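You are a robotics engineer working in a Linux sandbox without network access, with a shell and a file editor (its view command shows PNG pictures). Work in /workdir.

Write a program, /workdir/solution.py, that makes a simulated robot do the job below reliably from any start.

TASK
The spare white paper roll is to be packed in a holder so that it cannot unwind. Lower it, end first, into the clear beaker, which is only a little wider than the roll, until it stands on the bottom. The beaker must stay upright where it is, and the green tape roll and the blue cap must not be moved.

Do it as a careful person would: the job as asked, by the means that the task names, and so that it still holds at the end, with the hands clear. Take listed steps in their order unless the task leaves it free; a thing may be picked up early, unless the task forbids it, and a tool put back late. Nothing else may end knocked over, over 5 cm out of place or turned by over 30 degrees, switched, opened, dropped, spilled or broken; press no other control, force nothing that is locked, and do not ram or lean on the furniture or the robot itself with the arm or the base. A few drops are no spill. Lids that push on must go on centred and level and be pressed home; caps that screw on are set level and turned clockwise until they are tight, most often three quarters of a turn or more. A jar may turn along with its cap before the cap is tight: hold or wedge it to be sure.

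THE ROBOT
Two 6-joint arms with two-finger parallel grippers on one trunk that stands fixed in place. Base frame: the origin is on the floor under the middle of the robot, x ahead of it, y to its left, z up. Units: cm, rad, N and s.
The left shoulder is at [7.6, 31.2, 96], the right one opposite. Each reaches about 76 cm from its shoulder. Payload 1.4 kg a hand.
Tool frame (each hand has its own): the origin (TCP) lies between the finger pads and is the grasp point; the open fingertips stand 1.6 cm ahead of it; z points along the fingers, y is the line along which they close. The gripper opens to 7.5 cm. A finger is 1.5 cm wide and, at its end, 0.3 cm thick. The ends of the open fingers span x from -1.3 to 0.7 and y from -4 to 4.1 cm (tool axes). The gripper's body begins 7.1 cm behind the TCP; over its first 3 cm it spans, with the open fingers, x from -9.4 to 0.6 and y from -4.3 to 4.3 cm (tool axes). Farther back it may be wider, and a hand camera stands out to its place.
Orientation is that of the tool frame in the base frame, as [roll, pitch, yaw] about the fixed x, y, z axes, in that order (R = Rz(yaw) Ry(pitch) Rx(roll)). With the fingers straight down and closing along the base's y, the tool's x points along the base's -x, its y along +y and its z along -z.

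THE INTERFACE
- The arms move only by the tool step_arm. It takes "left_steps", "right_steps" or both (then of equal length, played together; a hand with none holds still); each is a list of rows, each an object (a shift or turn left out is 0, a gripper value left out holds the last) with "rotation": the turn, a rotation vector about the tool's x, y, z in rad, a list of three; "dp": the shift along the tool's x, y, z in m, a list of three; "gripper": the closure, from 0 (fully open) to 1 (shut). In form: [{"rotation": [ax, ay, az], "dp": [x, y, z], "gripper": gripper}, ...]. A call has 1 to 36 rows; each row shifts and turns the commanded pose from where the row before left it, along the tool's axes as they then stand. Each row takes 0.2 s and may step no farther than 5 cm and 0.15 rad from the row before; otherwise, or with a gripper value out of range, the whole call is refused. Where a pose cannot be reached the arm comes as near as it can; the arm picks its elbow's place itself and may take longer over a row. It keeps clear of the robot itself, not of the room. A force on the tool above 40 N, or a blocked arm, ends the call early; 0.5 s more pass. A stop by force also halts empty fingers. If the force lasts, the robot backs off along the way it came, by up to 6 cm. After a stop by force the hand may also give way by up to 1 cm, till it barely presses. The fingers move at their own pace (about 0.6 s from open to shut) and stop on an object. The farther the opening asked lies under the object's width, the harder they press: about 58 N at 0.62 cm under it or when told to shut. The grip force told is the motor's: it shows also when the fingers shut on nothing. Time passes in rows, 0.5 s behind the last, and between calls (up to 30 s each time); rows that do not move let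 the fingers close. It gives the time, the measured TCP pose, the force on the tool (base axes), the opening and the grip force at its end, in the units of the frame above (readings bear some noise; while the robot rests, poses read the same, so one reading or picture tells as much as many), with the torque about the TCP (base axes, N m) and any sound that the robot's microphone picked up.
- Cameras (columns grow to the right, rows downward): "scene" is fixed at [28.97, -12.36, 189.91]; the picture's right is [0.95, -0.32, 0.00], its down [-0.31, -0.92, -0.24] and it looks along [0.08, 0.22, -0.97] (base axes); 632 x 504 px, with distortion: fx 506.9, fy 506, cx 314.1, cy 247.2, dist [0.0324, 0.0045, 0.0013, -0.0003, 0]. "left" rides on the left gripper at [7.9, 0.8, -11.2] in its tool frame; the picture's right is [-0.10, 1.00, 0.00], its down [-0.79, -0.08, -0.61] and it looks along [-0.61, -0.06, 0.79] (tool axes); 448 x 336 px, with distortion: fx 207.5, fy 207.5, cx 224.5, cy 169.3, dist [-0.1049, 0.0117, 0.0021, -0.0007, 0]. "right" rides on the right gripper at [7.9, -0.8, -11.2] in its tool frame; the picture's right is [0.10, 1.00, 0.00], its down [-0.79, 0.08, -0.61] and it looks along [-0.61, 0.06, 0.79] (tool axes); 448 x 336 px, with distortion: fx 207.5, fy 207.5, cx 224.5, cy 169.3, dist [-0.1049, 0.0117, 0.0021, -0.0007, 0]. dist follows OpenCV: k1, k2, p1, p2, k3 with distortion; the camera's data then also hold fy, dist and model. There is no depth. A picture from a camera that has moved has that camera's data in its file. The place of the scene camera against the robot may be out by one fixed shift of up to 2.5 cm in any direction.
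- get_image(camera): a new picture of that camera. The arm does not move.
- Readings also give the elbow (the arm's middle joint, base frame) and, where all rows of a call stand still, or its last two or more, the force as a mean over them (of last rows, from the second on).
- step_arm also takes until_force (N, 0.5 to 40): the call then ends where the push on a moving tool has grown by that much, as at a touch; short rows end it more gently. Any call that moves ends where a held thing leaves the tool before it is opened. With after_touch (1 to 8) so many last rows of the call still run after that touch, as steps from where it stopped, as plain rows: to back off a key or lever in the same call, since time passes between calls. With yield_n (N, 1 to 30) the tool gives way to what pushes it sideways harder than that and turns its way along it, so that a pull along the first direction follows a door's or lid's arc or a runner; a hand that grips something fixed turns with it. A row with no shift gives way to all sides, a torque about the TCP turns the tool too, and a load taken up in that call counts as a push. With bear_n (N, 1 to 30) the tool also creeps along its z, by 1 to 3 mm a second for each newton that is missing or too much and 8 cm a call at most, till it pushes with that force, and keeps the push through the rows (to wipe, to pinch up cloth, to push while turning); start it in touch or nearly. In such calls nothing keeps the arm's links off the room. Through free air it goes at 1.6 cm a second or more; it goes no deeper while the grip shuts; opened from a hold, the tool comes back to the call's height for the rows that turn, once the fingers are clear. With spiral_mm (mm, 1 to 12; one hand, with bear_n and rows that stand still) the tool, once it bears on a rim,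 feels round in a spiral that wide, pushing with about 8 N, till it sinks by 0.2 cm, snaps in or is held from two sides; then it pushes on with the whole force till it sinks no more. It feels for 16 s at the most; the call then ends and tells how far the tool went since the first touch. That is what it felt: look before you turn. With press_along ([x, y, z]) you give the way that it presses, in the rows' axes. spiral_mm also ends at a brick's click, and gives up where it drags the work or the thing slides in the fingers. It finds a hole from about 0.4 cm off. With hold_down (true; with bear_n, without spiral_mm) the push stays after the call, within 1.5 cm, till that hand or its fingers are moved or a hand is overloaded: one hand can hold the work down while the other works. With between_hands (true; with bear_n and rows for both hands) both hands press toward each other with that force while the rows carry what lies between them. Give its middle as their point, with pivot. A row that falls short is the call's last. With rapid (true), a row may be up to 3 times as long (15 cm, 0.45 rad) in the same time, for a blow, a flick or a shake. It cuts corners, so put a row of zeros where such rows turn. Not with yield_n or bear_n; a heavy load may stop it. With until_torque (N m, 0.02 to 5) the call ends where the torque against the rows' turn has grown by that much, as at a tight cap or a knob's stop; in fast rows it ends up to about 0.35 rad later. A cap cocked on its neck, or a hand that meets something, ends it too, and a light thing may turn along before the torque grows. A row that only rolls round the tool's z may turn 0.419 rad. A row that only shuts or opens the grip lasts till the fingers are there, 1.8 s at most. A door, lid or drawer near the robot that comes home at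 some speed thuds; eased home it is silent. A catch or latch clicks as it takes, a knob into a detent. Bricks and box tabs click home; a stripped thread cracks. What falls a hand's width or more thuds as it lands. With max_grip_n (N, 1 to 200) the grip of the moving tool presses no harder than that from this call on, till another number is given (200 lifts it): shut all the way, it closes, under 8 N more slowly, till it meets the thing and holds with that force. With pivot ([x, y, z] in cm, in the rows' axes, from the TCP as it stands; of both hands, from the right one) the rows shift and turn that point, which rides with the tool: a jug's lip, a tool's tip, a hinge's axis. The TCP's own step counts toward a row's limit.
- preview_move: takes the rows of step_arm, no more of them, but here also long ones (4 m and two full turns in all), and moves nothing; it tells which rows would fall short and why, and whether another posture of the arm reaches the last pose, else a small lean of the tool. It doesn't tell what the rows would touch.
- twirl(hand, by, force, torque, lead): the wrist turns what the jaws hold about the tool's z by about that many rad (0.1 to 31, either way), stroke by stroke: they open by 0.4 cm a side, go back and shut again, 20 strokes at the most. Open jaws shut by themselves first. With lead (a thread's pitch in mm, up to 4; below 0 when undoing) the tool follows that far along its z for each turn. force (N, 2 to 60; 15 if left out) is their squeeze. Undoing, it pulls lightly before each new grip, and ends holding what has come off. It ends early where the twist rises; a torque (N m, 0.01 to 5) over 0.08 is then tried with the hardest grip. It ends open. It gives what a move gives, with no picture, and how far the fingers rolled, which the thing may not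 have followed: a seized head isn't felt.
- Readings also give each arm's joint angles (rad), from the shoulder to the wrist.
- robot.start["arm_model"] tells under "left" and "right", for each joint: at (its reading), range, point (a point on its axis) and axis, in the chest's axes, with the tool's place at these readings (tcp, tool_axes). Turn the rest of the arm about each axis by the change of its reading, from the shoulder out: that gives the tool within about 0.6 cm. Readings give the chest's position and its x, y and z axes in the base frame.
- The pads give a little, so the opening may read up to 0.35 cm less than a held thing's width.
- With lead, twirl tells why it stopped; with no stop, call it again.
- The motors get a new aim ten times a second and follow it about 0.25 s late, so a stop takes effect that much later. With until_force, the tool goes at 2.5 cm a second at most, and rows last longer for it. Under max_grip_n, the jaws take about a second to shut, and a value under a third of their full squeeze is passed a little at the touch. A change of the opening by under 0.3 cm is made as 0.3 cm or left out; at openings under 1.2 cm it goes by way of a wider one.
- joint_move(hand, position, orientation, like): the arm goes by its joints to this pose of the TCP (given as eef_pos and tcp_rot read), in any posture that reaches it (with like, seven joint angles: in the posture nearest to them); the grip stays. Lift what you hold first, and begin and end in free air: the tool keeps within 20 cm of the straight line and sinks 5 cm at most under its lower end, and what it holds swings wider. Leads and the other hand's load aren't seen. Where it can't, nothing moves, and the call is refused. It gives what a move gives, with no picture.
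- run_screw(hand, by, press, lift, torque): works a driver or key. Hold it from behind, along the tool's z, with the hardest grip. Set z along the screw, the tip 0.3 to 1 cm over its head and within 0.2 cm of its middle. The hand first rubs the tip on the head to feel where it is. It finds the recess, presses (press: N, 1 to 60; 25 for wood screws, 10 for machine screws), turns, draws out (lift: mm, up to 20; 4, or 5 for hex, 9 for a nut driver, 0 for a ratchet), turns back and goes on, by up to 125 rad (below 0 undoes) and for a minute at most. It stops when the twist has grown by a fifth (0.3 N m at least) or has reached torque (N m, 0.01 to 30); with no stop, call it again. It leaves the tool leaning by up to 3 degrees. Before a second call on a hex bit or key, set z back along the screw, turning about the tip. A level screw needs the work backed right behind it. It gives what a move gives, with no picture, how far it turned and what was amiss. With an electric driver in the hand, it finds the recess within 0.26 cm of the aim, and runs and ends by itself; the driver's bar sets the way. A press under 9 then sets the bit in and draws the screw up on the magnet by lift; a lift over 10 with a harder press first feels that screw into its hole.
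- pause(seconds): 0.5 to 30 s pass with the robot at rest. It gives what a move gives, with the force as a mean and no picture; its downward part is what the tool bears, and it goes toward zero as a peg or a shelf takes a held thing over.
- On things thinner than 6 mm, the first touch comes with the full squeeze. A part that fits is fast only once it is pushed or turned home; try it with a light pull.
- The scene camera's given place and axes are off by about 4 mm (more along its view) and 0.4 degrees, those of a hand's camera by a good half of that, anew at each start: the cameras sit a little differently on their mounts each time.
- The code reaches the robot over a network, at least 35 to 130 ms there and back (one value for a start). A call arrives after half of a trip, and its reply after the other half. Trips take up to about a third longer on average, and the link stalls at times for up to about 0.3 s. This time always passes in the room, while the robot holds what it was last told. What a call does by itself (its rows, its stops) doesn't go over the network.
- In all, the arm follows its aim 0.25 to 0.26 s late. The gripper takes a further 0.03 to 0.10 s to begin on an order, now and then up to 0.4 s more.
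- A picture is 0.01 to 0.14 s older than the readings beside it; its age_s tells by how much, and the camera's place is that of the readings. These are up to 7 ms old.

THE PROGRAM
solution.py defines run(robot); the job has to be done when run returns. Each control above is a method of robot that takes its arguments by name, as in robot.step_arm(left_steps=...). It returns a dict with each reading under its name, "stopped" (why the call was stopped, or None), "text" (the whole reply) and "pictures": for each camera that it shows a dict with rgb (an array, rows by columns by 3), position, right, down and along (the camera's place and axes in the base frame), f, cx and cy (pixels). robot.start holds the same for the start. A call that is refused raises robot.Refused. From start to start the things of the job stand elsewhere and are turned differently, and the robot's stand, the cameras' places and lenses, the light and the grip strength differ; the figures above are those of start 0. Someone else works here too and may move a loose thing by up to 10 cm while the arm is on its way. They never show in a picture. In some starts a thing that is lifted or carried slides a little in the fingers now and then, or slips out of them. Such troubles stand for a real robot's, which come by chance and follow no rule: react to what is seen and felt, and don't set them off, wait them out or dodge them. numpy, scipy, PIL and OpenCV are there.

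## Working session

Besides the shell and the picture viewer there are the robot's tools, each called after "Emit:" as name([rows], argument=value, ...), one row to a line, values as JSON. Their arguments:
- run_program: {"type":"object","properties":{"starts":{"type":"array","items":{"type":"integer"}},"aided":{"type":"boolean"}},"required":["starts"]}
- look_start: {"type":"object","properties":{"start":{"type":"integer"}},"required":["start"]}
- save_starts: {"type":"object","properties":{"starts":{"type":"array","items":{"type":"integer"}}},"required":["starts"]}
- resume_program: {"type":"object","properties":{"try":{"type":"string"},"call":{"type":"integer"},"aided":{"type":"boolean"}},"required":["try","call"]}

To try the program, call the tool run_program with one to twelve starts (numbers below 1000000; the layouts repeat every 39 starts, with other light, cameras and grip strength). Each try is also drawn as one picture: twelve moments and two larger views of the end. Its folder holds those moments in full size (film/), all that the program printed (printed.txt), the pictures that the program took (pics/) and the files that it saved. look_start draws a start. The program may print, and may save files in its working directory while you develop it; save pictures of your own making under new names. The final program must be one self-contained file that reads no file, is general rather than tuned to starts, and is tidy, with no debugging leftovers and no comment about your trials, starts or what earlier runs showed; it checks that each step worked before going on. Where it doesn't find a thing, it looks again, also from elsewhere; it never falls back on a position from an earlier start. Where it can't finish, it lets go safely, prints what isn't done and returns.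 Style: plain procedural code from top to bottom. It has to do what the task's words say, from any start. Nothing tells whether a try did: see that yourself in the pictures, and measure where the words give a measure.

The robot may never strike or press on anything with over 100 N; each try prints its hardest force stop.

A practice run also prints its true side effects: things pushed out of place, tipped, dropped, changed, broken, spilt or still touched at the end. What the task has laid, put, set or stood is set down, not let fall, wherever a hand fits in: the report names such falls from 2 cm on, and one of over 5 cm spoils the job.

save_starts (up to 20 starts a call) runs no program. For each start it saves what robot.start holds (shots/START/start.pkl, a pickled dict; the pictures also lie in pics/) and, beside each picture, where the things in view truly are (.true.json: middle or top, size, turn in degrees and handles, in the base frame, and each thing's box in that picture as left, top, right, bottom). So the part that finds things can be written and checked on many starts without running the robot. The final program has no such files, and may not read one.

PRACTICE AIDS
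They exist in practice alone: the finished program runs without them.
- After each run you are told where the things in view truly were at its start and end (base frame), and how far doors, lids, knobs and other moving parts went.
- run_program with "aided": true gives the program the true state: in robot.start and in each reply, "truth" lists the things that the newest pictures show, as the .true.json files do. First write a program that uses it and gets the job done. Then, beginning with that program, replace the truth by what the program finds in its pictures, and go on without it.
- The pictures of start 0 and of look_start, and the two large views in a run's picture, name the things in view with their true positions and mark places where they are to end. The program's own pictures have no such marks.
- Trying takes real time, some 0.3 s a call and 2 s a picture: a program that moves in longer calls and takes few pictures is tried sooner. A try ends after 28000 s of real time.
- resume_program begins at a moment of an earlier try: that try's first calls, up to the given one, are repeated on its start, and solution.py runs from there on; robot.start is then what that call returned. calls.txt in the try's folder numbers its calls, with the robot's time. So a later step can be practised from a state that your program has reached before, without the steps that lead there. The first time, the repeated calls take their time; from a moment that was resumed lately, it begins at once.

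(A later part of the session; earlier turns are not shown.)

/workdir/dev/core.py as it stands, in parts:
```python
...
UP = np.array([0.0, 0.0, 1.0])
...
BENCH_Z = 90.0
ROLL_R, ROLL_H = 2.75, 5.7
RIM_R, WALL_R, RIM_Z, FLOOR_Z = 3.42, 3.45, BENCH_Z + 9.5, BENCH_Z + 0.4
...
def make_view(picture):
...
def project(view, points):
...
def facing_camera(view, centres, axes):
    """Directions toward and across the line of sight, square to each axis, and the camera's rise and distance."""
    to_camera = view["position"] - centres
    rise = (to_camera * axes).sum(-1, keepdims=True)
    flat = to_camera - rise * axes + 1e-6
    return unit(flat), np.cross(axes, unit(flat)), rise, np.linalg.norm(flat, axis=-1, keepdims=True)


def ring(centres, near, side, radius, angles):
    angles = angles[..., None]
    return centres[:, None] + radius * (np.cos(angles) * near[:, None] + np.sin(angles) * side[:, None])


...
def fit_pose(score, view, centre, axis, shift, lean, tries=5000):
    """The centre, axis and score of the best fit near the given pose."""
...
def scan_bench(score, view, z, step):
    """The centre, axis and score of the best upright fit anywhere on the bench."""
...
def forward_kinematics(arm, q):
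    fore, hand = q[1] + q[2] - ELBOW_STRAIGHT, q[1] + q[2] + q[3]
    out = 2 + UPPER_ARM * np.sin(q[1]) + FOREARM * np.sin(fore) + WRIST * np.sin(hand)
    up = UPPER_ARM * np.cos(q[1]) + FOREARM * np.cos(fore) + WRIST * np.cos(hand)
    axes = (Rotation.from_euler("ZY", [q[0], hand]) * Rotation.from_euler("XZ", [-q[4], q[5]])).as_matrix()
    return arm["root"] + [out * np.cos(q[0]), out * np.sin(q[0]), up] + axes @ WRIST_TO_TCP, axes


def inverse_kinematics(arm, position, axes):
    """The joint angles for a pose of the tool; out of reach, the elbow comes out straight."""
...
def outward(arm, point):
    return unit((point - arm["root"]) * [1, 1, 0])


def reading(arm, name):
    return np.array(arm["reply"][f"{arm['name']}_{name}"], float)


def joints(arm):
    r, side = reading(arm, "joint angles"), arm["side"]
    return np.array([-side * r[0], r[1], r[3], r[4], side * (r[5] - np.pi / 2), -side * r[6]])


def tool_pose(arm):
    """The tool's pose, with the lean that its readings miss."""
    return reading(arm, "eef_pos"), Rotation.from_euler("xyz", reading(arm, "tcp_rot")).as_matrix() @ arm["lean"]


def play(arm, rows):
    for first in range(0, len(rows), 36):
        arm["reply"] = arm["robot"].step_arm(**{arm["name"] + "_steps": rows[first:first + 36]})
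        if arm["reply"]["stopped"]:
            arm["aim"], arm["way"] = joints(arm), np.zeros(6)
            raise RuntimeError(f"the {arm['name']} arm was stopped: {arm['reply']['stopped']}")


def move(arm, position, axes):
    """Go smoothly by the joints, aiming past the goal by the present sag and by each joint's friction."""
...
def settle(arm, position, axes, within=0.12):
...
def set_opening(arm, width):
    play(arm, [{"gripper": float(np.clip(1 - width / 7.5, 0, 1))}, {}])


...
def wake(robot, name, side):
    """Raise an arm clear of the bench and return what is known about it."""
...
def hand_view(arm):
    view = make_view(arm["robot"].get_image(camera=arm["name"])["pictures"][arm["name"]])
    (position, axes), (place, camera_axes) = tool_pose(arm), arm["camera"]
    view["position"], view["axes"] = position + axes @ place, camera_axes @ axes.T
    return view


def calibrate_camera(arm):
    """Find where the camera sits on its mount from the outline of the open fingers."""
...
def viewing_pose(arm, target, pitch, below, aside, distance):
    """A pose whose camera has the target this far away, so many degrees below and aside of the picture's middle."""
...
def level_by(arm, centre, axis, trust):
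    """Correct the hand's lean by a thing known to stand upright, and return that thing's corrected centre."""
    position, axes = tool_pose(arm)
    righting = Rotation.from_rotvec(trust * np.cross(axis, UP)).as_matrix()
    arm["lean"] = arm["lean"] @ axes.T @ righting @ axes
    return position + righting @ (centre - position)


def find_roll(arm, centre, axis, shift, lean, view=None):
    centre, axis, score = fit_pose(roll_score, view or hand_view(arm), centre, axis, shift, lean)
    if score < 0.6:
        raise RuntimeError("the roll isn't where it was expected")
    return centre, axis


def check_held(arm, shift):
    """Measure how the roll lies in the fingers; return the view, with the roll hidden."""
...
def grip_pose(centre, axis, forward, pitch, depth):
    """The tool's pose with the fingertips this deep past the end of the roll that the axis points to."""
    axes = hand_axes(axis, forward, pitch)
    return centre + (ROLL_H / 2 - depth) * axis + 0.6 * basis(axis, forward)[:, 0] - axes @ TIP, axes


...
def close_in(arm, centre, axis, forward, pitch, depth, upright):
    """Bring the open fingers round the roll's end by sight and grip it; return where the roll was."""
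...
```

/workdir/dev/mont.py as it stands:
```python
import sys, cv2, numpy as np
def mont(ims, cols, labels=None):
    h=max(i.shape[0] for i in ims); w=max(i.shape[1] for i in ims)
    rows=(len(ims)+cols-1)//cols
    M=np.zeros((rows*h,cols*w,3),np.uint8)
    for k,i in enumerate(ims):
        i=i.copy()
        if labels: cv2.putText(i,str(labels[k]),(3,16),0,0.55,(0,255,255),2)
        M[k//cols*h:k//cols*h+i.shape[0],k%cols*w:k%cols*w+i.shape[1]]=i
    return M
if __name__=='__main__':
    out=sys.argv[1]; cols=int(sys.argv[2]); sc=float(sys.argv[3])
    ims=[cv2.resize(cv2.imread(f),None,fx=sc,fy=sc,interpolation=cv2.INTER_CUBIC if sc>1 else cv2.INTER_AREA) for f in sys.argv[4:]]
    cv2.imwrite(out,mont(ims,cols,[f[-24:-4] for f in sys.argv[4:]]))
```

Emit:
run_program(starts=[27], aided=true)

```text
start 27: the program ran to its end; ended at 69 s after 39 calls; force stops 0; side effects: none; picture: runs/007_start27/film.png
truly, at the start (base frame, cm): paper roll middle [55.1, 11.8, 92.8], turned 44.0 degrees; lab beaker middle [61.5, 1.7, 94.7], turned -97.0 degrees; insulating tape middle [65.4, 13.7, 90.9], turned -68.0 degrees; cap middle [58.0, 24.5, 91.3], turned -90.0 degrees; blue crate middle [55.5, -48.5, 95.2], turned -90.0 degrees
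truly, at the end (base frame, cm): paper roll middle [55.5, 10.6, 92.8], turned 45.0 degrees; lab beaker middle [61.5, 1.7, 94.7], turned -97.0 degrees; insulating tape middle [65.4, 13.7, 90.9], turned -68.0 degrees; cap middle [58.0, 24.5, 91.3], turned -90.0 degrees; blue crate middle [55.5, -48.5, 95.2], turned -90.0 degrees
7, 99.5 ]), array([-0.,  0.,  1.]), np.float64(1.36340031986716)) err [-1.93 -0.13 -0.  ]
== pick 20.3
  fit#2 left roll s=2.82 at [55.45 10.18 94.33] moved [ 2.09 -1.04  1.48] daxis [-0.05  0.04 -0.  ] err [ 0.35 -1.62  1.53]
  plan (array([ 0.93, -0.37,  0.  ]), 40, 1.05)
== close_in 37.8
  settle [ 51.96  11.8  100.37] [0.29] first [-0.26 -0.11  0.05] last [-0.26 -0.11  0.05] F [-2.   0.7  0.8] q3 1.73
  fit#3 left roll s=2.38 at [55.17 11.28 93.93] moved [0.17 0.68 0.36] daxis [-0.02  0.   -0.  ] err [ 0.07 -0.52  1.13]
  settle [54.87 11.38 99.2 ] [0.28] first [ 0.15  0.15 -0.17] last [ 0.15  0.15 -0.17] F [-4.8  1.4 -1.2] q3 1.63
  fit#4 left roll s=2.11 at [55.23 11.73 93.94] moved [0.11 0.45 0.05] daxis [-0.   -0.01 -0.  ] err [ 0.13 -0.07  1.14]
  settle [54.98 11.81 97.19] [0.35, 0.19, 0.28, 0.24, 0.14, 0.18] first [0.08 0.   0.34] last [ 0.02 -0.01 -0.17] F [ 3.9 -0.8  0. ] q3 1.70
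  fit#5 left roll s=1.69 at [55.16 11.45 93.99] moved [-0.08 -0.26  0.04] daxis [-0.01 -0.01 -0.  ] err [ 0.06 -0.35  1.19]
  settle [54.89 11.54 97.24] [0.32, 0.11, 0.44, 0.35, 0.11, 0.15] first [ 0.    0.22 -0.23] last [0.07 0.08 0.09] F [-3.8  1.5 -0.3] q3 1.69
  fit#6 left roll s=1.76 at [55.17 11.6  93.93] moved [ 0.03  0.16 -0.06] daxis [ 0. -0. -0.] err [ 0.07 -0.2   1.13]
  opening 6 6.0
  opening 0 5.36
  fit#7 left roll s=1.64 at [55.18 11.56 93.98] moved [-0.12  0.   -0.12] daxis [-0.02 -0.01 -0.  ] err [ 0.08 -0.24  1.08]
  held left [2.65 0.01 2.33] pitch 40.6 depth 0.78 w 5.36 lean [-0.41  3.48  0.13] t 63.0
   !! stopped stopped in row 5 (left hand): the held thing left the tool; the commanded pose is now the measured one
Traceback (most recent call last):
  File "solution.py", line 631, in run
    try: _run(_Spy(robot))
         ~~~~^^^^^^^^^^^^^
  File "solution.py", line 565, in run
    rim = pick(arm, roll, rim)
  File "solution.py", line 601, in g
    r = f(*a, **k)
  File "solution.py", line 491, in pick
    rise_clear(arm)
    ~~~~~~~~~~^^^^^
  File "solution.py", line 478, in rise_clear
    move(arm, position, axes)
    ~~~~^^^^^^^^^^^^^^^^^^^^^
  File "solution.py", line 601, in g
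    r = f(*a, **k)
  File "solution.py", line 287, in move
    play(arm, rows)
    ~~~~^^^^^^^^^^^
  File "solution.py", line 270, in play
    raise RuntimeError(f"the {arm['name']} arm was stopped: {arm['reply']['stopped']}")
RuntimeError: the left arm was stopped: stopped in row 5 (left hand): the held thing left the tool; the commanded pose is now the measured one
```

```bash
cd /workdir; cat > dev/show.py <<'E'
import sys,pickle;sys.path.insert(0,'dev')
from core import *
from mont import mont
def view_of(e):
    v=make_view(e['pic']);v['position'],v['axes']=e['pos'],e['axes']
    if 'clear' in e:v['clear']=e['clear'].astype(np.float32)
    return v
def outline(v,kind,c,a):
    c,a=c[None],a[None];near,side,rise,away=facing_camera(v,c,a);ang=np.linspace(-np.pi,np.pi,41)[None];s=np.linspace(0,1,10)[:,None]
    if kind=='roll_score':
        half=np.arccos(np.minimum(ROLL_R/away,.999));t=np.linspace(-1,1,17)
        A,B=[ring(c+k*a*ROLL_H/2,near,side,ROLL_R,half*t)[0] for k in(-1,1)]
        return np.vstack([A,B,A[0]*s+B[0]*(1-s),A[-1]*s+B[-1]*(1-s)])
    e=ring(c,near,side,WALL_R,np.arccos(np.minimum(WALL_R/away,.999))*[-1,1])[0]
    return np.vstack([ring(c,near,side,RIM_R,ang)[0],e[0]-9*s*a,e[1]-9*s*a])
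def tile(e,fit=None,size=440,full=False):
    v=view_of(e);rgb=e['pic']['rgb'][...,::-1];fit=fit or e.get('fit')
    if fit is None or full: ctr,half=np.array([224,168.]),224
    if fit is not None:
        px=project(v,outline(v,e['kind'],fit[0],fit[1]))
        if not full: ctr=(px.min(0)+px.max(0))/2;half=max((px.max(0)-px.min(0)).max()*.5+25,45)
    S=size/2/half;M=np.array([[S,0,size/2-S*ctr[0]],[0,S,size/2-S*ctr[1]]])
    im=cv2.warpAffine(np.ascontiguousarray(rgb),M,(size,size),flags=cv2.INTER_CUBIC)
    if fit is not None:
        for p in px@M[:,:2].T+M[:,2]: cv2.circle(im,(int(p[0]*8),int(p[1]*8)),10,(0,0,255),-1,cv2.LINE_AA,3)
    return im
if __name__=='__main__':
    import glob
    ims=[];lab=[];full='-f' in sys.argv
    for a in [a for a in sys.argv[1:] if a!='-f']:
        run,ks=a.split(':');L=pickle.load(open(glob.glob(f'runs/{run}/log.pkl')[0],'rb'))
        for k in (range(len(L)) if ks=='' else map(int,ks.split(','))): ims.append(tile(L[k],full=full));lab.append(f'{run[-8:]} #{k}')
    cv2.imwrite('dev/m.png',mont(ims,min(4,len(ims)),lab))
E
python3 dev/show.py '007_start27:4,5,6,7'; cat runs/007_start27/calls.txt | tail -8 | cut -c1-300; ls runs/007_start27 runs/007_start27/film
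```

```text
32 59.5 s step_arm
33 59.6 s get_image
34 61.7 s step_arm
35 63.0 s step_arm
36 63.1 s get_image
37 65.5 s step_arm
38 67.3 s step_arm
39 68.8 s step_arm
runs/007_start27:
calls.txt
film
film.png
log.pkl
pics
printed.txt
solution.py

runs/007_start27/film:
00_0s.png
01_6s.png
02_12s.png
03_20s.png
04_22s.png
05_32s.png
06_43s.png
07_48s.png
08_54s.png
09_59s.png
10_65s.png
11_69s.png
```

View /workdir/dev/m.png

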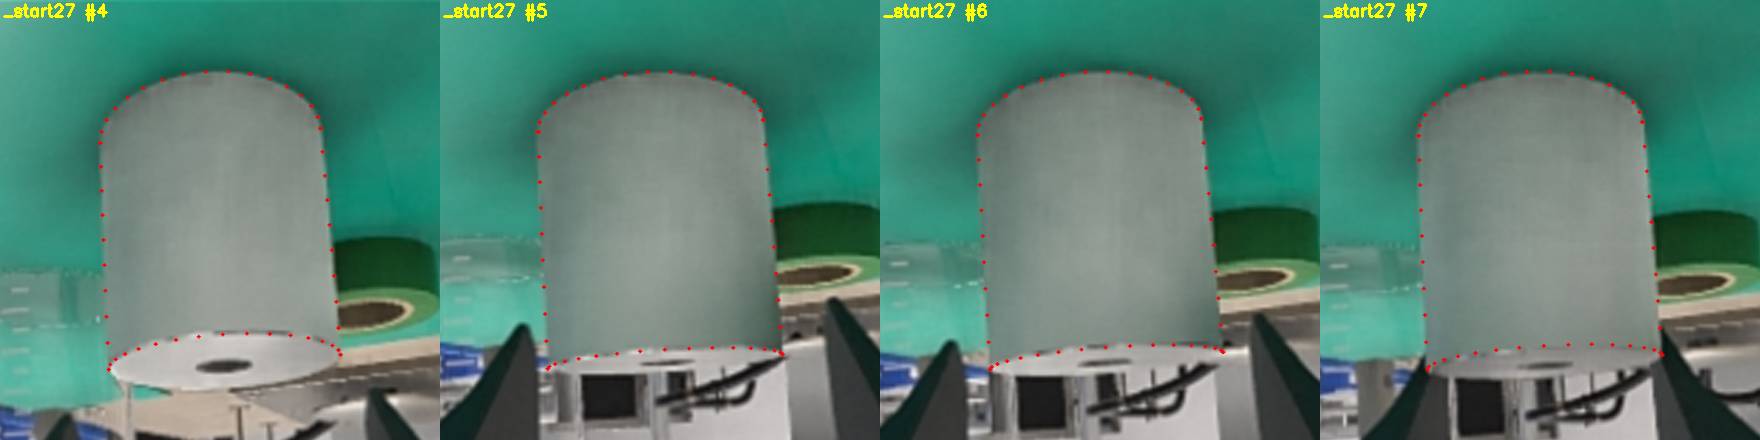

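View /workdir/runs/007_start27/film.png

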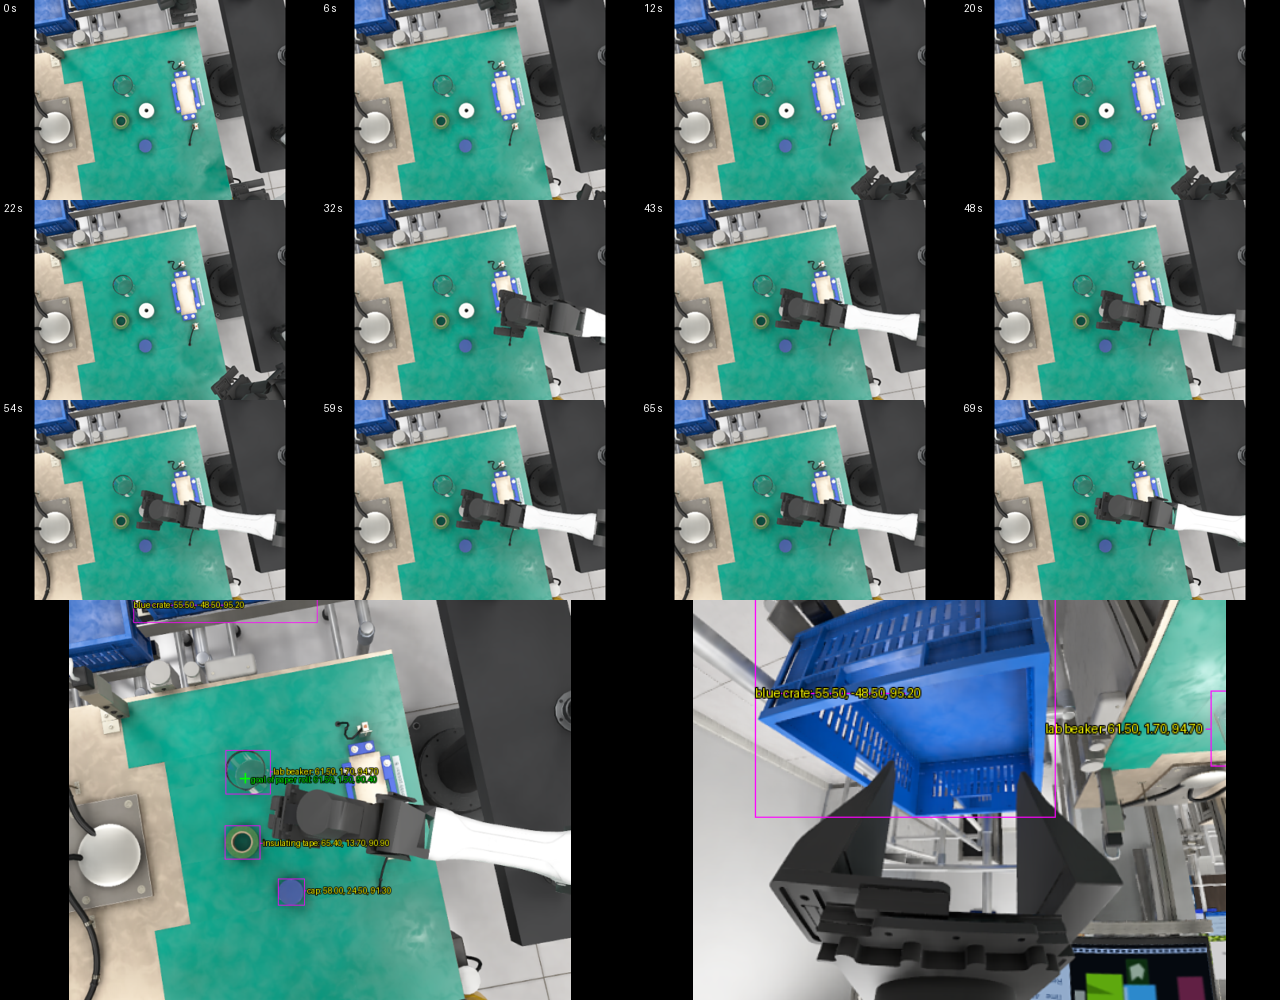

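```bash
cd /workdir; cat > dev/e5.py <<'E'

def run(robot):
    arm = wake(robot, "left", 1); calibrate_camera(arm)
    roll = scan_bench(roll_score, make_view(robot.start["pictures"]["scene"]), BENCH_Z + ROLL_H / 2, 0.7)[0]
    for depth in (1.6, 1.2, 1.0, 0.8, 0.6):
        try:
            position, axes = viewing_pose(arm, roll, 50, 18, 0, 30)
            move(arm, position + 5 * UP, axes)
            move(arm, position, axes)
            roll = level_by(arm, *find_roll(arm, roll, UP, 4, 0.14), 0.9)
            roll = close_in(arm, roll, UP, outward(arm, roll), 35, depth, True)
            p, axes = tool_pose(arm)
            for dz in (1.0, 2.5, 5, 2.5, 0.3):
                move(arm, p + dz * UP, axes); arm["reply"] = robot.pause(seconds=2); print("LIFT", depth, dz); check_held(arm, 0.6)
        except RuntimeError as e: print("LOST", depth, e)
        set_opening(arm, 7.5); p, axes = tool_pose(arm); move(arm, p + 4 * UP, axes)
E
cat dev/core.py dev/e5.py dev/wrap.py > solution.py
```

```text
(no output)
```

Emit:
run_program(starts=[27,0], aided=true)

```text
start 27: the program ran to its end; ended at 254 s after 150 calls; force stops 0; side effects: none; picture: runs/008_start27/film.png
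truly, at the start (base frame, cm): paper roll middle [55.1, 11.8, 92.8], turned 44.0 degrees; lab beaker middle [61.5, 1.7, 94.7], turned -97.0 degrees; insulating tape middle [65.4, 13.7, 90.9], turned -68.0 degrees; cap middle [58.0, 24.5, 91.3], turned -90.0 degrees; blue crate middle [55.5, -48.5, 95.2], turned -90.0 degrees
truly, at the end (base frame, cm): paper roll middle [55.5, 11.6, 92.8], turned 44.0 degrees; lab beaker middle [61.5, 1.7, 94.7], turned -97.0 degrees; insulating tape middle [65.4, 13.7, 90.9], turned -68.0 degrees; cap middle [58.0, 24.5, 91.3], turned -90.0 degrees; blue crate middle [55.5, -48.5, 95.2], turned -90.0 degrees
 -0.] err [ 0.07 -0.09  1.32]
  held left [ 2.54 -0.02  2.21] pitch 32.2 depth 0.84 w 5.36 lean [-0.61  3.16 -0.44] t 195.9
LIFT 0.8 5
  fit#36 left roll s=1.59 at [55.47 11.49 98.89] moved [-0.01 -0.    0.01] daxis [-0.01  0.01  0.  ] err [-0.03 -0.31  1.29]
  held left [ 2.53 -0.03  2.2 ] pitch 32.9 depth 0.86 w 5.36 lean [-0.61  3.16 -0.44] t 201.3
LIFT 0.8 2.5
  fit#37 left roll s=1.56 at [55.48 11.79 96.96] moved [ 0.01  0.   -0.01] daxis [ 0.01 -0.   -0.  ] err [ 0.08 -0.11  1.26]
  held left [ 2.54 -0.03  2.21] pitch 32.5 depth 0.84 w 5.36 lean [-0.61  3.16 -0.44] t 206.8
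LIFT 0.8 0.3
  fit#38 left roll s=1.61 at [55.49 11.52 94.25] moved [-0.02  0.01  0.03] daxis [-0.01 -0.01  0.  ] err [-0.01 -0.38  1.25]
  held left [ 2.53 -0.02  2.18] pitch 32.8 depth 0.88 w 5.36 lean [-0.61  3.16 -0.44] t 212.1
  opening 7.5 7.44
  fit#39 left roll s=2.79 at [55.4  10.93 93.7 ] moved [ 0.03 -0.8  -0.4 ] daxis [-0.01  0.02 -0.  ] err [-0.1  -0.97  0.9 ]
== close_in 223.0
  settle [ 52.14  12.39 100.23] [0.29] first [-0.25 -0.01 -0.16] last [-0.25 -0.01 -0.16] F [-3.6  1.7  0.1] q3 1.87
  fit#40 left roll s=2.02 at [55.4  11.42 94.05] moved [0.09 0.24 0.54] daxis [-0.01 -0.02 -0.  ] err [-0.1  -0.48  1.25]
  settle [55.02 11.52 99.27] [0.17] first [ 0.11  0.12 -0.03] last [ 0.11  0.12 -0.03] F [-8.3  2.3 -2. ] q3 1.75
  fit#41 left roll s=1.92 at [55.56 11.86 94.03] moved [ 0.18  0.48 -0.03] daxis [ 0.   -0.01 -0.  ] err [ 0.06 -0.04  1.23]
  settle [55.2  11.97 97.64] [0.32, 0.22, 0.09] first [-0.14 -0.28  0.03] last [ 0.06 -0.04  0.04] F [-4.   2.6 -0.9] q3 1.79
  fit#42 left roll s=1.40 at [55.43 11.56 94.01] moved [-0.13 -0.27 -0.02] daxis [ 0.05 -0.03 -0.  ] err [-0.07 -0.34  1.21]
  settle [55.15 11.66 97.64] [0.1, 0.07] first [0.03 0.05 0.08] last [ 0.01 -0.    0.06] F [-3.5  2.4 -1.6] q3 1.77
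  fit#43 left roll s=1.55 at [55.59 11.42 94.01] moved [ 0.08 -0.1  -0.  ] daxis [-0.03  0.   -0.  ] err [ 0.09 -0.48  1.21]
  opening 6 5.96
  opening 0 5.32
  fit#44 left roll s=1.50 at [55.42 11.53 94.02] moved [-0.18  0.13  0.08] daxis [ 0.07 -0.03 -0.  ] err [-0.08 -0.37  1.12]
  held left [ 2.81 -0.01  2.28] pitch 30.8 depth 0.56 w 5.32 lean [-0.8   3.03 -0.59] t 241.1
LIFT 0.6 1.0
  fit#45 left roll s=1.62 at [54.97 11.65 94.21] moved [ 0.01 -0.01 -0.02] daxis [-0.  0.  0.] err [-0.03 -0.35  1.21]
  held left [ 2.82 -0.01  2.3 ] pitch 31.1 depth 0.54 w 5.32 lean [-0.8   3.03 -0.59] t 245.9
LIFT 0.6 2.5
LOST 0.6 the roll isn't in the fingers
  opening 7.5 7.48

start 0: the program ran to its end; ended at 284 s after 174 calls; force stops 0; side effects: none; picture: runs/008_start0/film.png
truly, at the start (base frame, cm): paper roll middle [59.7, 26.0, 92.8], turned -17.0 degrees; lab beaker middle [51.4, 14.1, 94.7], turned -42.0 degrees; insulating tape middle [65.8, 38.9, 90.9], turned 159.0 degrees; cap middle [58.0, 40.0, 91.3], turned -90.0 degrees; blue crate middle [55.5, -53.5, 95.2], turned -90.0 degrees
truly, at the end (base frame, cm): paper roll middle [59.2, 26.1, 92.8], turned -15.0 degrees; lab beaker middle [51.4, 14.1, 94.7], turned -42.0 degrees; insulating tape middle [65.8, 38.9, 90.9], turned 159.0 degrees; cap middle [58.0, 40.0, 91.3], turned -90.0 degrees; blue crate middle [55.5, -53.5, 95.2], turned -90.0 degrees
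 26.34 92.83] moved [-0.41  0.01 -0.07] daxis [-0.   -0.02 -0.  ] err [-0.2   0.34  0.03]
== close_in 229.7
  settle [55.79 26.42 99.54] [0.26] first [-0.13  0.22 -0.01] last [-0.13  0.22 -0.01] F [-0.4 -0.1  1.4] q3 1.79
  fit#42 left roll s=1.68 at [59.68 26.05 92.75] moved [ 0.5  -0.13 -0.07] daxis [-0.    0.01 -0.  ] err [ 0.28  0.05 -0.05]
  settle [59.27 26.11 97.96] [0.15] first [-0.09 -0.04 -0.11] last [-0.09 -0.04 -0.11] F [-4.7 -0.1 -1.2] q3 1.67
  fit#43 left roll s=1.53 at [59.67 25.99 92.83] moved [-0.   -0.1   0.09] daxis [ 0.01  0.   -0.  ] err [ 0.27 -0.01  0.03]
  settle [59.28 26.02 96.45] [0.42, 0.17, 0.21, 0.25, 0.15, 0.32] first [ 0.19 -0.13  0.35] last [0.18 0.11 0.25] F [-1.3 -1.  -1.7] q3 1.70
  fit#44 left roll s=1.24 at [59.71 26.23 92.9 ] moved [0.03 0.24 0.07] daxis [ 0.01  0.   -0.  ] err [0.31 0.23 0.1 ]
  settle [59.33 26.27 96.52] [0.19, 0.18, 0.28, 0.14, 0.09] first [-0.05 -0.19  0.  ] last [-0.03 -0.03 -0.08] F [-1.2 -0.3  1.4] q3 1.70
  fit#45 left roll s=1.22 at [59.74 26.26 92.82] moved [ 0.02  0.03 -0.08] daxis [ 0.   -0.01 -0.  ] err [0.34 0.26 0.02]
  opening 6 5.98
  opening 0 5.32
  fit#46 left roll s=1.10 at [59.69 26.19 92.82] moved [-0.15 -0.03 -0.08] daxis [ 0.   -0.03 -0.  ] err [ 0.29  0.19 -0.08]
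  held left [2.85 0.02 2.38] pitch 35.0 depth 0.52 w 5.32 lean [-2.95  0.4   3.04] t 254.7
LIFT 0.6 1.0
  fit#47 left roll s=1.14 at [59.34 26.24 93.02] moved [-0.01  0.    0.  ] daxis [ 0. -0. -0.] err [0.34 0.24 0.12]
  held left [2.86 0.02 2.37] pitch 35.0 depth 0.52 w 5.32 lean [-2.95  0.4   3.04] t 259.3
LIFT 0.6 2.5
  fit#48 left roll s=1.21 at [59.5  25.99 94.76] moved [ 0.06  0.01 -0.08] daxis [ 0.05  0.   -0.  ] err [ 0.4  -0.01  0.06]
  held left [2.89 0.04 2.46] pitch 32.1 depth 0.41 w 5.32 lean [-2.95  0.4   3.04] t 264.0
LIFT 0.6 5
  fit#49 left roll s=1.11 at [59.79 26.23 97.78] moved [ 0.06 -0.03 -0.05] daxis [ 0.   -0.02 -0.  ] err [ 0.39  0.23 -0.02]
  held left [2.9  0.02 2.53] pitch 31.8 depth 0.36 w 5.32 lean [-2.95  0.4   3.04] t 268.9
LIFT 0.6 2.5
  fit#50 left roll s=1.16 at [59.83 26.08 95.57] moved [-0.01  0.03  0.01] daxis [ 0.01  0.03 -0.  ] err [ 0.43  0.08 -0.13]
  held left [2.89 0.04 2.51] pitch 31.3 depth 0.37 w 5.32 lean [-2.95  0.4   3.04] t 274.3
LIFT 0.6 0.3
  fit#51 left roll s=1.19 at [59.68 26.35 93.1 ] moved [0.01 0.   0.  ] daxis [ 0.  0. -0.] err [ 0.48  0.25 -0.1 ]
  held left [2.89 0.05 2.52] pitch 31.2 depth 0.37 w 5.32 lean [-2.95  0.4   3.04] t 279.5
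  opening 7.5 7.49
```

```bash
cd /workdir; for r in runs/008*; do echo $r; grep -E "LIFT|LOST|held|!!|== " $r/printed.txt | cut -c1-130 | paste -s -d' ' | sed 's/== /\n/g; s/LIFT/\n  LIFT/g; s/lean[^t]*t / t /g'; done
```

```text
runs/008_start0

close_in 20.4   held left [1.99 0.03 1.79] pitch 35.0 depth 1.56 w 5.35  t 37.4 
  LIFT 1.6 1.0   held left [2.01 0.04 1.69] pitch 34.1 depth 1.59 w 5.35  t 42.3 
  LIFT 1.6 2.5   held left [2.06 0.02 1.74] pitch 31.8 depth 1.50 w 5.35  t 47.0 
  LIFT 1.6 5   held left [2.07 0.01 1.77] pitch 31.1 depth 1.46 w 5.35  t 51.9 
  LIFT 1.6 2.5   held left [2.06 0.02 1.76] pitch 31.6 depth 1.48 w 5.35  t 56.8 
  LIFT 1.6 0.3   held left [2.06 0.02 1.81] pitch 31.1 depth 1.45 w 5.35  t 61.6 
close_in 72.0   held left [2.22 0.04 2.08] pitch 33.5 depth 1.19 w 5.35  t 88.0 
  LIFT 1.2 1.0   held left [2.22 0.03 2.08] pitch 33.4 depth 1.19 w 5.35  t 92.7 
  LIFT 1.2 2.5   held left [2.25 0.03 2.08] pitch 32.6 depth 1.15 w 5.35  t 97.4 
  LIFT 1.2 5   held left [2.27 0.03 2.11] pitch 31.5 depth 1.12 w 5.35  t 102.4 
  LIFT 1.2 2.5   held left [2.28 0.03 2.11] pitch 31.1 depth 1.11 w 5.35  t 107.5 
  LIFT 1.2 0.3   held left [2.26 0.03 2.17] pitch 31.5 depth 1.09 w 5.35  t 112.8 
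close_in 123.5   held left [2.33 0.03 2.08] pitch 33.8 depth 1.10 w 5.35  t 139.3 
  LIFT 1.0 1.0   held left [2.36 0.02 2.15] pitch 32.4 depth 1.03 w 5.35  t 144.0 
  LIFT 1.0 2.5   held left [2.38 0.02 2.16] pitch 32.1 depth 1.01 w 5.35  t 149.1 
  LIFT 1.0 5   held left [2.37 0.02 2.18] pitch 31.9 depth 1.00 w 5.35  t 154.3 
  LIFT 1.0 2.5   held left [2.68 0.04 2.21] pitch 30.4 depth 0.71 w 5.35  t 159.6 
  LIFT 1.0 0.3   held left [2.67 0.04 2.27] pitch 30.1 depth 0.68 w 5.35  t 164.8 
close_in 175.4   held left [2.63 0.04 2.39] pitch 32.2 depth 0.67 w 5.32  t 194.2 
  LIFT 0.8 1.0   held left [2.66 0.03 2.46] pitch 31.9 depth 0.60 w 5.32  t 199.3 
  LIFT 0.8 2.5   held left [2.68 0.04 2.43] pitch 31.8 depth 0.61 w 5.32  t 203.9 
  LIFT 0.8 5   held left [2.67 0.03 2.44] pitch 32.0 depth 0.61 w 5.32  t 209.1 
  LIFT 0.8 2.5   held left [2.66 0.04 2.44] pitch 32.0 depth 0.62 w 5.32  t 214.4 
  LIFT 0.8 0.3   held left [2.66 0.04 2.46] pitch 31.8 depth 0.60 w 5.32  t 219.3 
close_in 229.7   held left [2.85 0.02 2.38] pitch 35.0 depth 0.52 w 5.32  t 254.7 
  LIFT 0.6 1.0   held left [2.86 0.02 2.37] pitch 35.0 depth 0.52 w 5.32  t 259.3 
  LIFT 0.6 2.5   held left [2.89 0.04 2.46] pitch 32.1 depth 0.41 w 5.32  t 264.0 
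  LIFT 0.6 5   held left [2.9  0.02 2.53] pitch 31.8 depth 0.36 w 5.32  t 268.9 
  LIFT 0.6 2.5   held left [2.89 0.04 2.51] pitch 31.3 depth 0.37 w 5.32  t 274.3 
  LIFT 0.6 0.3   held left [2.89 0.05 2.52] pitch 31.2 depth 0.37 w 5.32  t 279.5
runs/008_start27

close_in 21.5   held left [ 1.96 -0.01  1.82] pitch 33.7 depth 1.56 w 5.36  t 35.7 
  LIFT 1.6 1.0   held left [ 1.96 -0.02  1.83] pitch 33.3 depth 1.55 w 5.36  t 40.9    !! stopped stopped in row 4 (left hand): the held thing left the tool; the commanded pose is now the measured one LOST 1.6 the left arm was stopped: stopped in row 4 (left hand): the held thing left the tool; the commanded pose is now the measu 
close_in 53.6   held left [ 2.27 -0.02  2.1 ] pitch 32.2 depth 1.12 w 5.36  t 81.9 
  LIFT 1.2 1.0   held left [ 2.26 -0.02  2.13] pitch 34.0 depth 1.14 w 5.36  t 86.8 
  LIFT 1.2 2.5   held left [ 2.29 -0.02  2.15] pitch 32.8 depth 1.09 w 5.36  t 91.7 
  LIFT 1.2 5   held left [ 2.26 -0.02  2.14] pitch 33.5 depth 1.13 w 5.36  t 96.7 
  LIFT 1.2 2.5   held left [ 2.27 -0.02  2.16] pitch 33.2 depth 1.10 w 5.36  t 101.9 
  LIFT 1.2 0.3   held left [ 2.29 -0.02  2.11] pitch 32.2 depth 1.11 w 5.36  t 107.0 
close_in 117.5   held left [ 2.3  -0.02  2.16] pitch 32.3 depth 1.07 w 5.36  t 135.2 
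  LIFT 1.0 1.0   held left [ 2.27 -0.01  2.22] pitch 33.2 depth 1.07 w 5.36  t 140.1 
  LIFT 1.0 2.5   held left [ 2.3  -0.01  2.16] pitch 32.6 depth 1.07 w 5.36  t 145.3 
  LIFT 1.0 5   held left [ 2.27 -0.02  2.14] pitch 34.3 depth 1.13 w 5.36  t 150.5 
  LIFT 1.0 2.5   held left [ 2.26 -0.02  2.12] pitch 34.9 depth 1.15 w 5.36  t 155.9 
  LIFT 1.0 0.3   held left [ 2.29 -0.02  2.17] pitch 32.8 depth 1.08 w 5.36  t 161.4 
close_in 172.3   held left [ 2.52 -0.03  2.15] pitch 33.4 depth 0.90 w 5.36  t 185.8 
  LIFT 0.8 1.0   held left [ 2.54 -0.02  2.18] pitch 32.5 depth 0.86 w 5.36  t 190.9 
  LIFT 0.8 2.5   held left [ 2.54 -0.02  2.21] pitch 32.2 depth 0.84 w 5.36  t 195.9 
  LIFT 0.8 5   held left [ 2.53 -0.03  2.2 ] pitch 32.9 depth 0.86 w 5.36  t 201.3 
  LIFT 0.8 2.5   held left [ 2.54 -0.03  2.21] pitch 32.5 depth 0.84 w 5.36  t 206.8 
  LIFT 0.8 0.3   held left [ 2.53 -0.02  2.18] pitch 32.8 depth 0.88 w 5.36  t 212.1 
close_in 223.0   held left [ 2.81 -0.01  2.28] pitch 30.8 depth 0.56 w 5.32  t 241.1 
  LIFT 0.6 1.0   held left [ 2.82 -0.01  2.3 ] pitch 31.1 depth 0.54 w 5.32  t 245.9 
  LIFT 0.6 2.5 LOST 0.6 the roll isn't in the fingers
```

```bash
cd /workdir; cat > dev/e6.py <<'E'

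def run(robot):
    import pickle
    arm = wake(robot, "left", 1); calibrate_camera(arm)
    roll = scan_bench(roll_score, make_view(robot.start["pictures"]["scene"]), BENCH_Z + ROLL_H / 2, 0.7)[0]
    position, axes = viewing_pose(arm, roll, 50, 18, 0, 30)
    move(arm, position + 5 * UP, axes); move(arm, position, axes)
    roll = level_by(arm, *find_roll(arm, roll, UP, 4, 0.14), 0.9)
    p, axes = grip_pose(roll, UP, outward(arm, roll), 35, -2.5)
    settle(arm, p, axes)
    D = []
    def go(d, n=3, look=False, tag=""):
        aim = arm["aim"] + d
        path = [forward_kinematics(arm, arm["aim"] + d * s) for s in np.linspace(0, 1, n)]
        rows = [{"dp": (a.T @ (q - p) / 100).tolist(), "rotation": Rotation.from_matrix(a.T @ b).as_rotvec().tolist()} for (p, a), (q, b) in zip(path, path[1:])]
        arm["aim"] = aim; play(arm, rows)
        P, A = tool_pose(arm); f = None
        if look: f = fit_pose(roll_score, hand_view(arm), roll, UP, 1.5, 0.08)
        D.append((tag, aim.copy(), joints(arm), inverse_kinematics(arm, P, A), P, f, reading(arm, "force")))
    for k in range(8): go(np.zeros(6), tag="zero")
    for j in range(6):
        for s, n in ((1, 5), (-1, 10), (1, 10), (-1, 5)):
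            for k in range(n): go(np.eye(6)[j] * s * 0.004, look=(k == n - 1 and n == 10) , tag=f"j{j}")
    pickle.dump(D, open("d.pkl", "wb"))
E
cat dev/core.py dev/e6.py dev/wrap.py > solution.py
```

```text
(no output)
```

Emit:
run_program(starts=[0,8], aided=true)

```text
start 0: the program ran to its end; ended at 227 s after 211 calls; force stops 0; side effects: none; picture: runs/009_start0/film.png
truly, at the start (base frame, cm): paper roll middle [59.7, 26.0, 92.8], turned -17.0 degrees; lab beaker middle [51.4, 14.1, 94.7], turned -42.0 degrees; insulating tape middle [65.8, 38.9, 90.9], turned 159.0 degrees; cap middle [58.0, 40.0, 91.3], turned -90.0 degrees; blue crate middle [55.5, -53.5, 95.2], turned -90.0 degrees
truly, at the end (base frame, cm): paper roll middle [59.7, 26.0, 92.8], turned -17.0 degrees; lab beaker middle [51.4, 14.1, 94.7], turned -42.0 degrees; insulating tape middle [65.8, 38.9, 90.9], turned 159.0 degrees; cap middle [58.0, 40.0, 91.3], turned -90.0 degrees; blue crate middle [55.5, -53.5, 95.2], turned -90.0 degrees
  camera [  7.65   0.95 -10.96]
  scan#0 roll_score (array([58.96, 25.99, 92.85]), array([0., 0., 1.]), np.float64(2.9880814867337495)) err [-0.74 -0.01  0.05]
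  fit#1 left roll s=2.49 at [59.74 25.8  92.78] moved [ 0.78 -0.18 -0.07] daxis [-0.01  0.07 -0.  ] err [ 0.04 -0.2  -0.02]
  settle [59.26 26.54 99.36] [0.53, 0.38, 0.07] first [-0.33 -0.27 -0.31] last [0.04 0.06 0.01] F [-5.3  1.  -2.6] q3 1.62
  fit#2 left roll s=1.80 at [59.92 25.96 92.85] moved [ 0.26 -0.56  0.2 ] daxis [-0.01  0.02 -0.  ] err [ 0.22 -0.04  0.05]
  fit#3 left roll s=1.89 at [60.   26.26 92.87] moved [ 0.34 -0.25  0.23] daxis [-0.02  0.02 -0.  ] err [0.3  0.26 0.07]
  fit#4 left roll s=1.81 at [59.95 25.96 92.91] moved [ 0.29 -0.56  0.27] daxis [-0.01  0.02 -0.  ] err [ 0.25 -0.04  0.11]
  fit#5 left roll s=1.75 at [59.96 26.08 92.84] moved [ 0.31 -0.44  0.19] daxis [-0.    0.01 -0.  ] err [0.26 0.08 0.04]
  fit#6 left roll s=1.84 at [59.95 25.98 92.9 ] moved [ 0.3  -0.53  0.25] daxis [-0.01  0.01 -0.  ] err [ 0.25 -0.02  0.1 ]
  fit#7 left roll s=1.72 at [59.99 26.11 92.89] moved [ 0.33 -0.41  0.25] daxis [ 0.    0.02 -0.  ] err [0.29 0.11 0.09]
  fit#8 left roll s=1.81 at [60.01 25.98 92.85] moved [ 0.35 -0.54  0.2 ] daxis [-0.01  0.01 -0.  ] err [ 0.31 -0.02  0.05]
  fit#9 left roll s=1.71 at [59.99 26.04 92.84] moved [ 0.33 -0.48  0.2 ] daxis [-0.    0.02 -0.  ] err [0.29 0.04 0.04]
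  fit#10 left roll s=1.76 at [59.97 26.01 92.9 ] moved [ 0.31 -0.5   0.26] daxis [-0.01  0.02 -0.  ] err [0.27 0.01 0.1 ]
  fit#11 left roll s=1.81 at [59.98 26.07 92.87] moved [ 0.32 -0.45  0.22] daxis [-0.01  0.01 -0.  ] err [0.28 0.07 0.07]
  fit#12 left roll s=1.87 at [59.96 26.08 92.88] moved [ 0.3  -0.44  0.23] daxis [-0.    0.01 -0.  ] err [0.26 0.08 0.08]
  fit#13 left roll s=1.86 at [59.97 26.12 92.89] moved [ 0.31 -0.4   0.25] daxis [-0.01  0.01 -0.  ] err [0.27 0.12 0.09]

start 8: the program ran to its end; ended at 215 s after 209 calls; force stops 0; side effects: none; picture: runs/009_start8/film.png
truly, at the start (base frame, cm): paper roll middle [51.6, 33.7, 92.8], turned 116.0 degrees; lab beaker middle [49.3, 2.9, 94.7], turned -116.0 degrees; insulating tape middle [58.2, 22.9, 90.9], turned -95.0 degrees; cap middle [51.0, 41.5, 91.3], turned -90.0 degrees; blue crate middle [55.5, -43.5, 95.2], turned -90.0 degrees
truly, at the end (base frame, cm): paper roll middle [51.6, 33.7, 92.8], turned 116.0 degrees; lab beaker middle [49.3, 2.9, 94.7], turned -116.0 degrees; insulating tape middle [58.2, 22.9, 90.9], turned -95.0 degrees; cap middle [51.0, 41.5, 91.3], turned -90.0 degrees; blue crate middle [55.5, -43.5, 95.2], turned -90.0 degrees
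  camera [  7.72   0.79 -11.16]
  scan#0 roll_score (array([51.89, 33.65, 92.85]), array([ 0., -0.,  1.]), np.float64(3.13984576361839)) err [ 0.29 -0.05  0.05]
  fit#1 left roll s=2.58 at [52.31 33.37 93.82] moved [ 0.43 -0.29  0.97] daxis [-0.05  0.05 -0.  ] err [ 0.71 -0.33  1.02]
  settle [51.44 33.77 99.99] [0.09] first [-0.02  0.02 -0.08] last [-0.02  0.02 -0.08] F [-1.1 -0.1  1.2] q3 1.99
  fit#2 left roll s=1.80 at [51.73 33.72 93.69] moved [-0.1  -0.09  0.42] daxis [-0.01 -0.   -0.  ] err [0.13 0.02 0.89]
  fit#3 left roll s=1.75 at [51.76 34.   93.65] moved [-0.07  0.2   0.38] daxis [-0.01 -0.01 -0.  ] err [0.16 0.3  0.85]
  fit#4 left roll s=1.81 at [51.75 33.81 93.73] moved [-0.08  0.    0.46] daxis [-0.01 -0.   -0.  ] err [0.15 0.11 0.93]
  fit#5 left roll s=1.55 at [51.72 33.75 93.66] moved [-0.11 -0.05  0.39] daxis [-0.02 -0.01 -0.  ] err [0.12 0.05 0.86]
  fit#6 left roll s=1.75 at [51.76 33.82 93.71] moved [-0.07  0.02  0.44] daxis [-0.01 -0.01 -0.  ] err [0.16 0.12 0.91]
  fit#7 left roll s=1.54 at [51.75 33.82 93.68] moved [-0.08  0.02  0.4 ] daxis [-0.02 -0.01 -0.  ] err [0.15 0.12 0.88]
  fit#8 left roll s=1.69 at [51.75 33.82 93.71] moved [-0.08  0.01  0.44] daxis [-0.01 -0.01 -0.  ] err [0.15 0.12 0.91]
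  fit#9 left roll s=1.53 at [51.73 33.78 93.68] moved [-0.1  -0.03  0.41] daxis [-0.01 -0.01 -0.  ] err [0.13 0.08 0.88]
  fit#10 left roll s=1.69 at [51.76 33.83 93.7 ] moved [-0.07  0.03  0.42] daxis [-0.01 -0.01 -0.  ] err [0.16 0.13 0.9 ]
  fit#11 left roll s=1.71 at [51.74 33.78 93.69] moved [-0.09 -0.03  0.42] daxis [-0.01 -0.01 -0.  ] err [0.14 0.08 0.89]
  fit#12 left roll s=1.71 at [51.75 33.83 93.69] moved [-0.08  0.03  0.42] daxis [-0.01 -0.   -0.  ] err [0.15 0.13 0.89]
  fit#13 left roll s=1.66 at [51.76 33.86 93.68] moved [-0.08  0.05  0.41] daxis [-0.01 -0.01 -0.  ] err [0.16 0.16 0.88]
```

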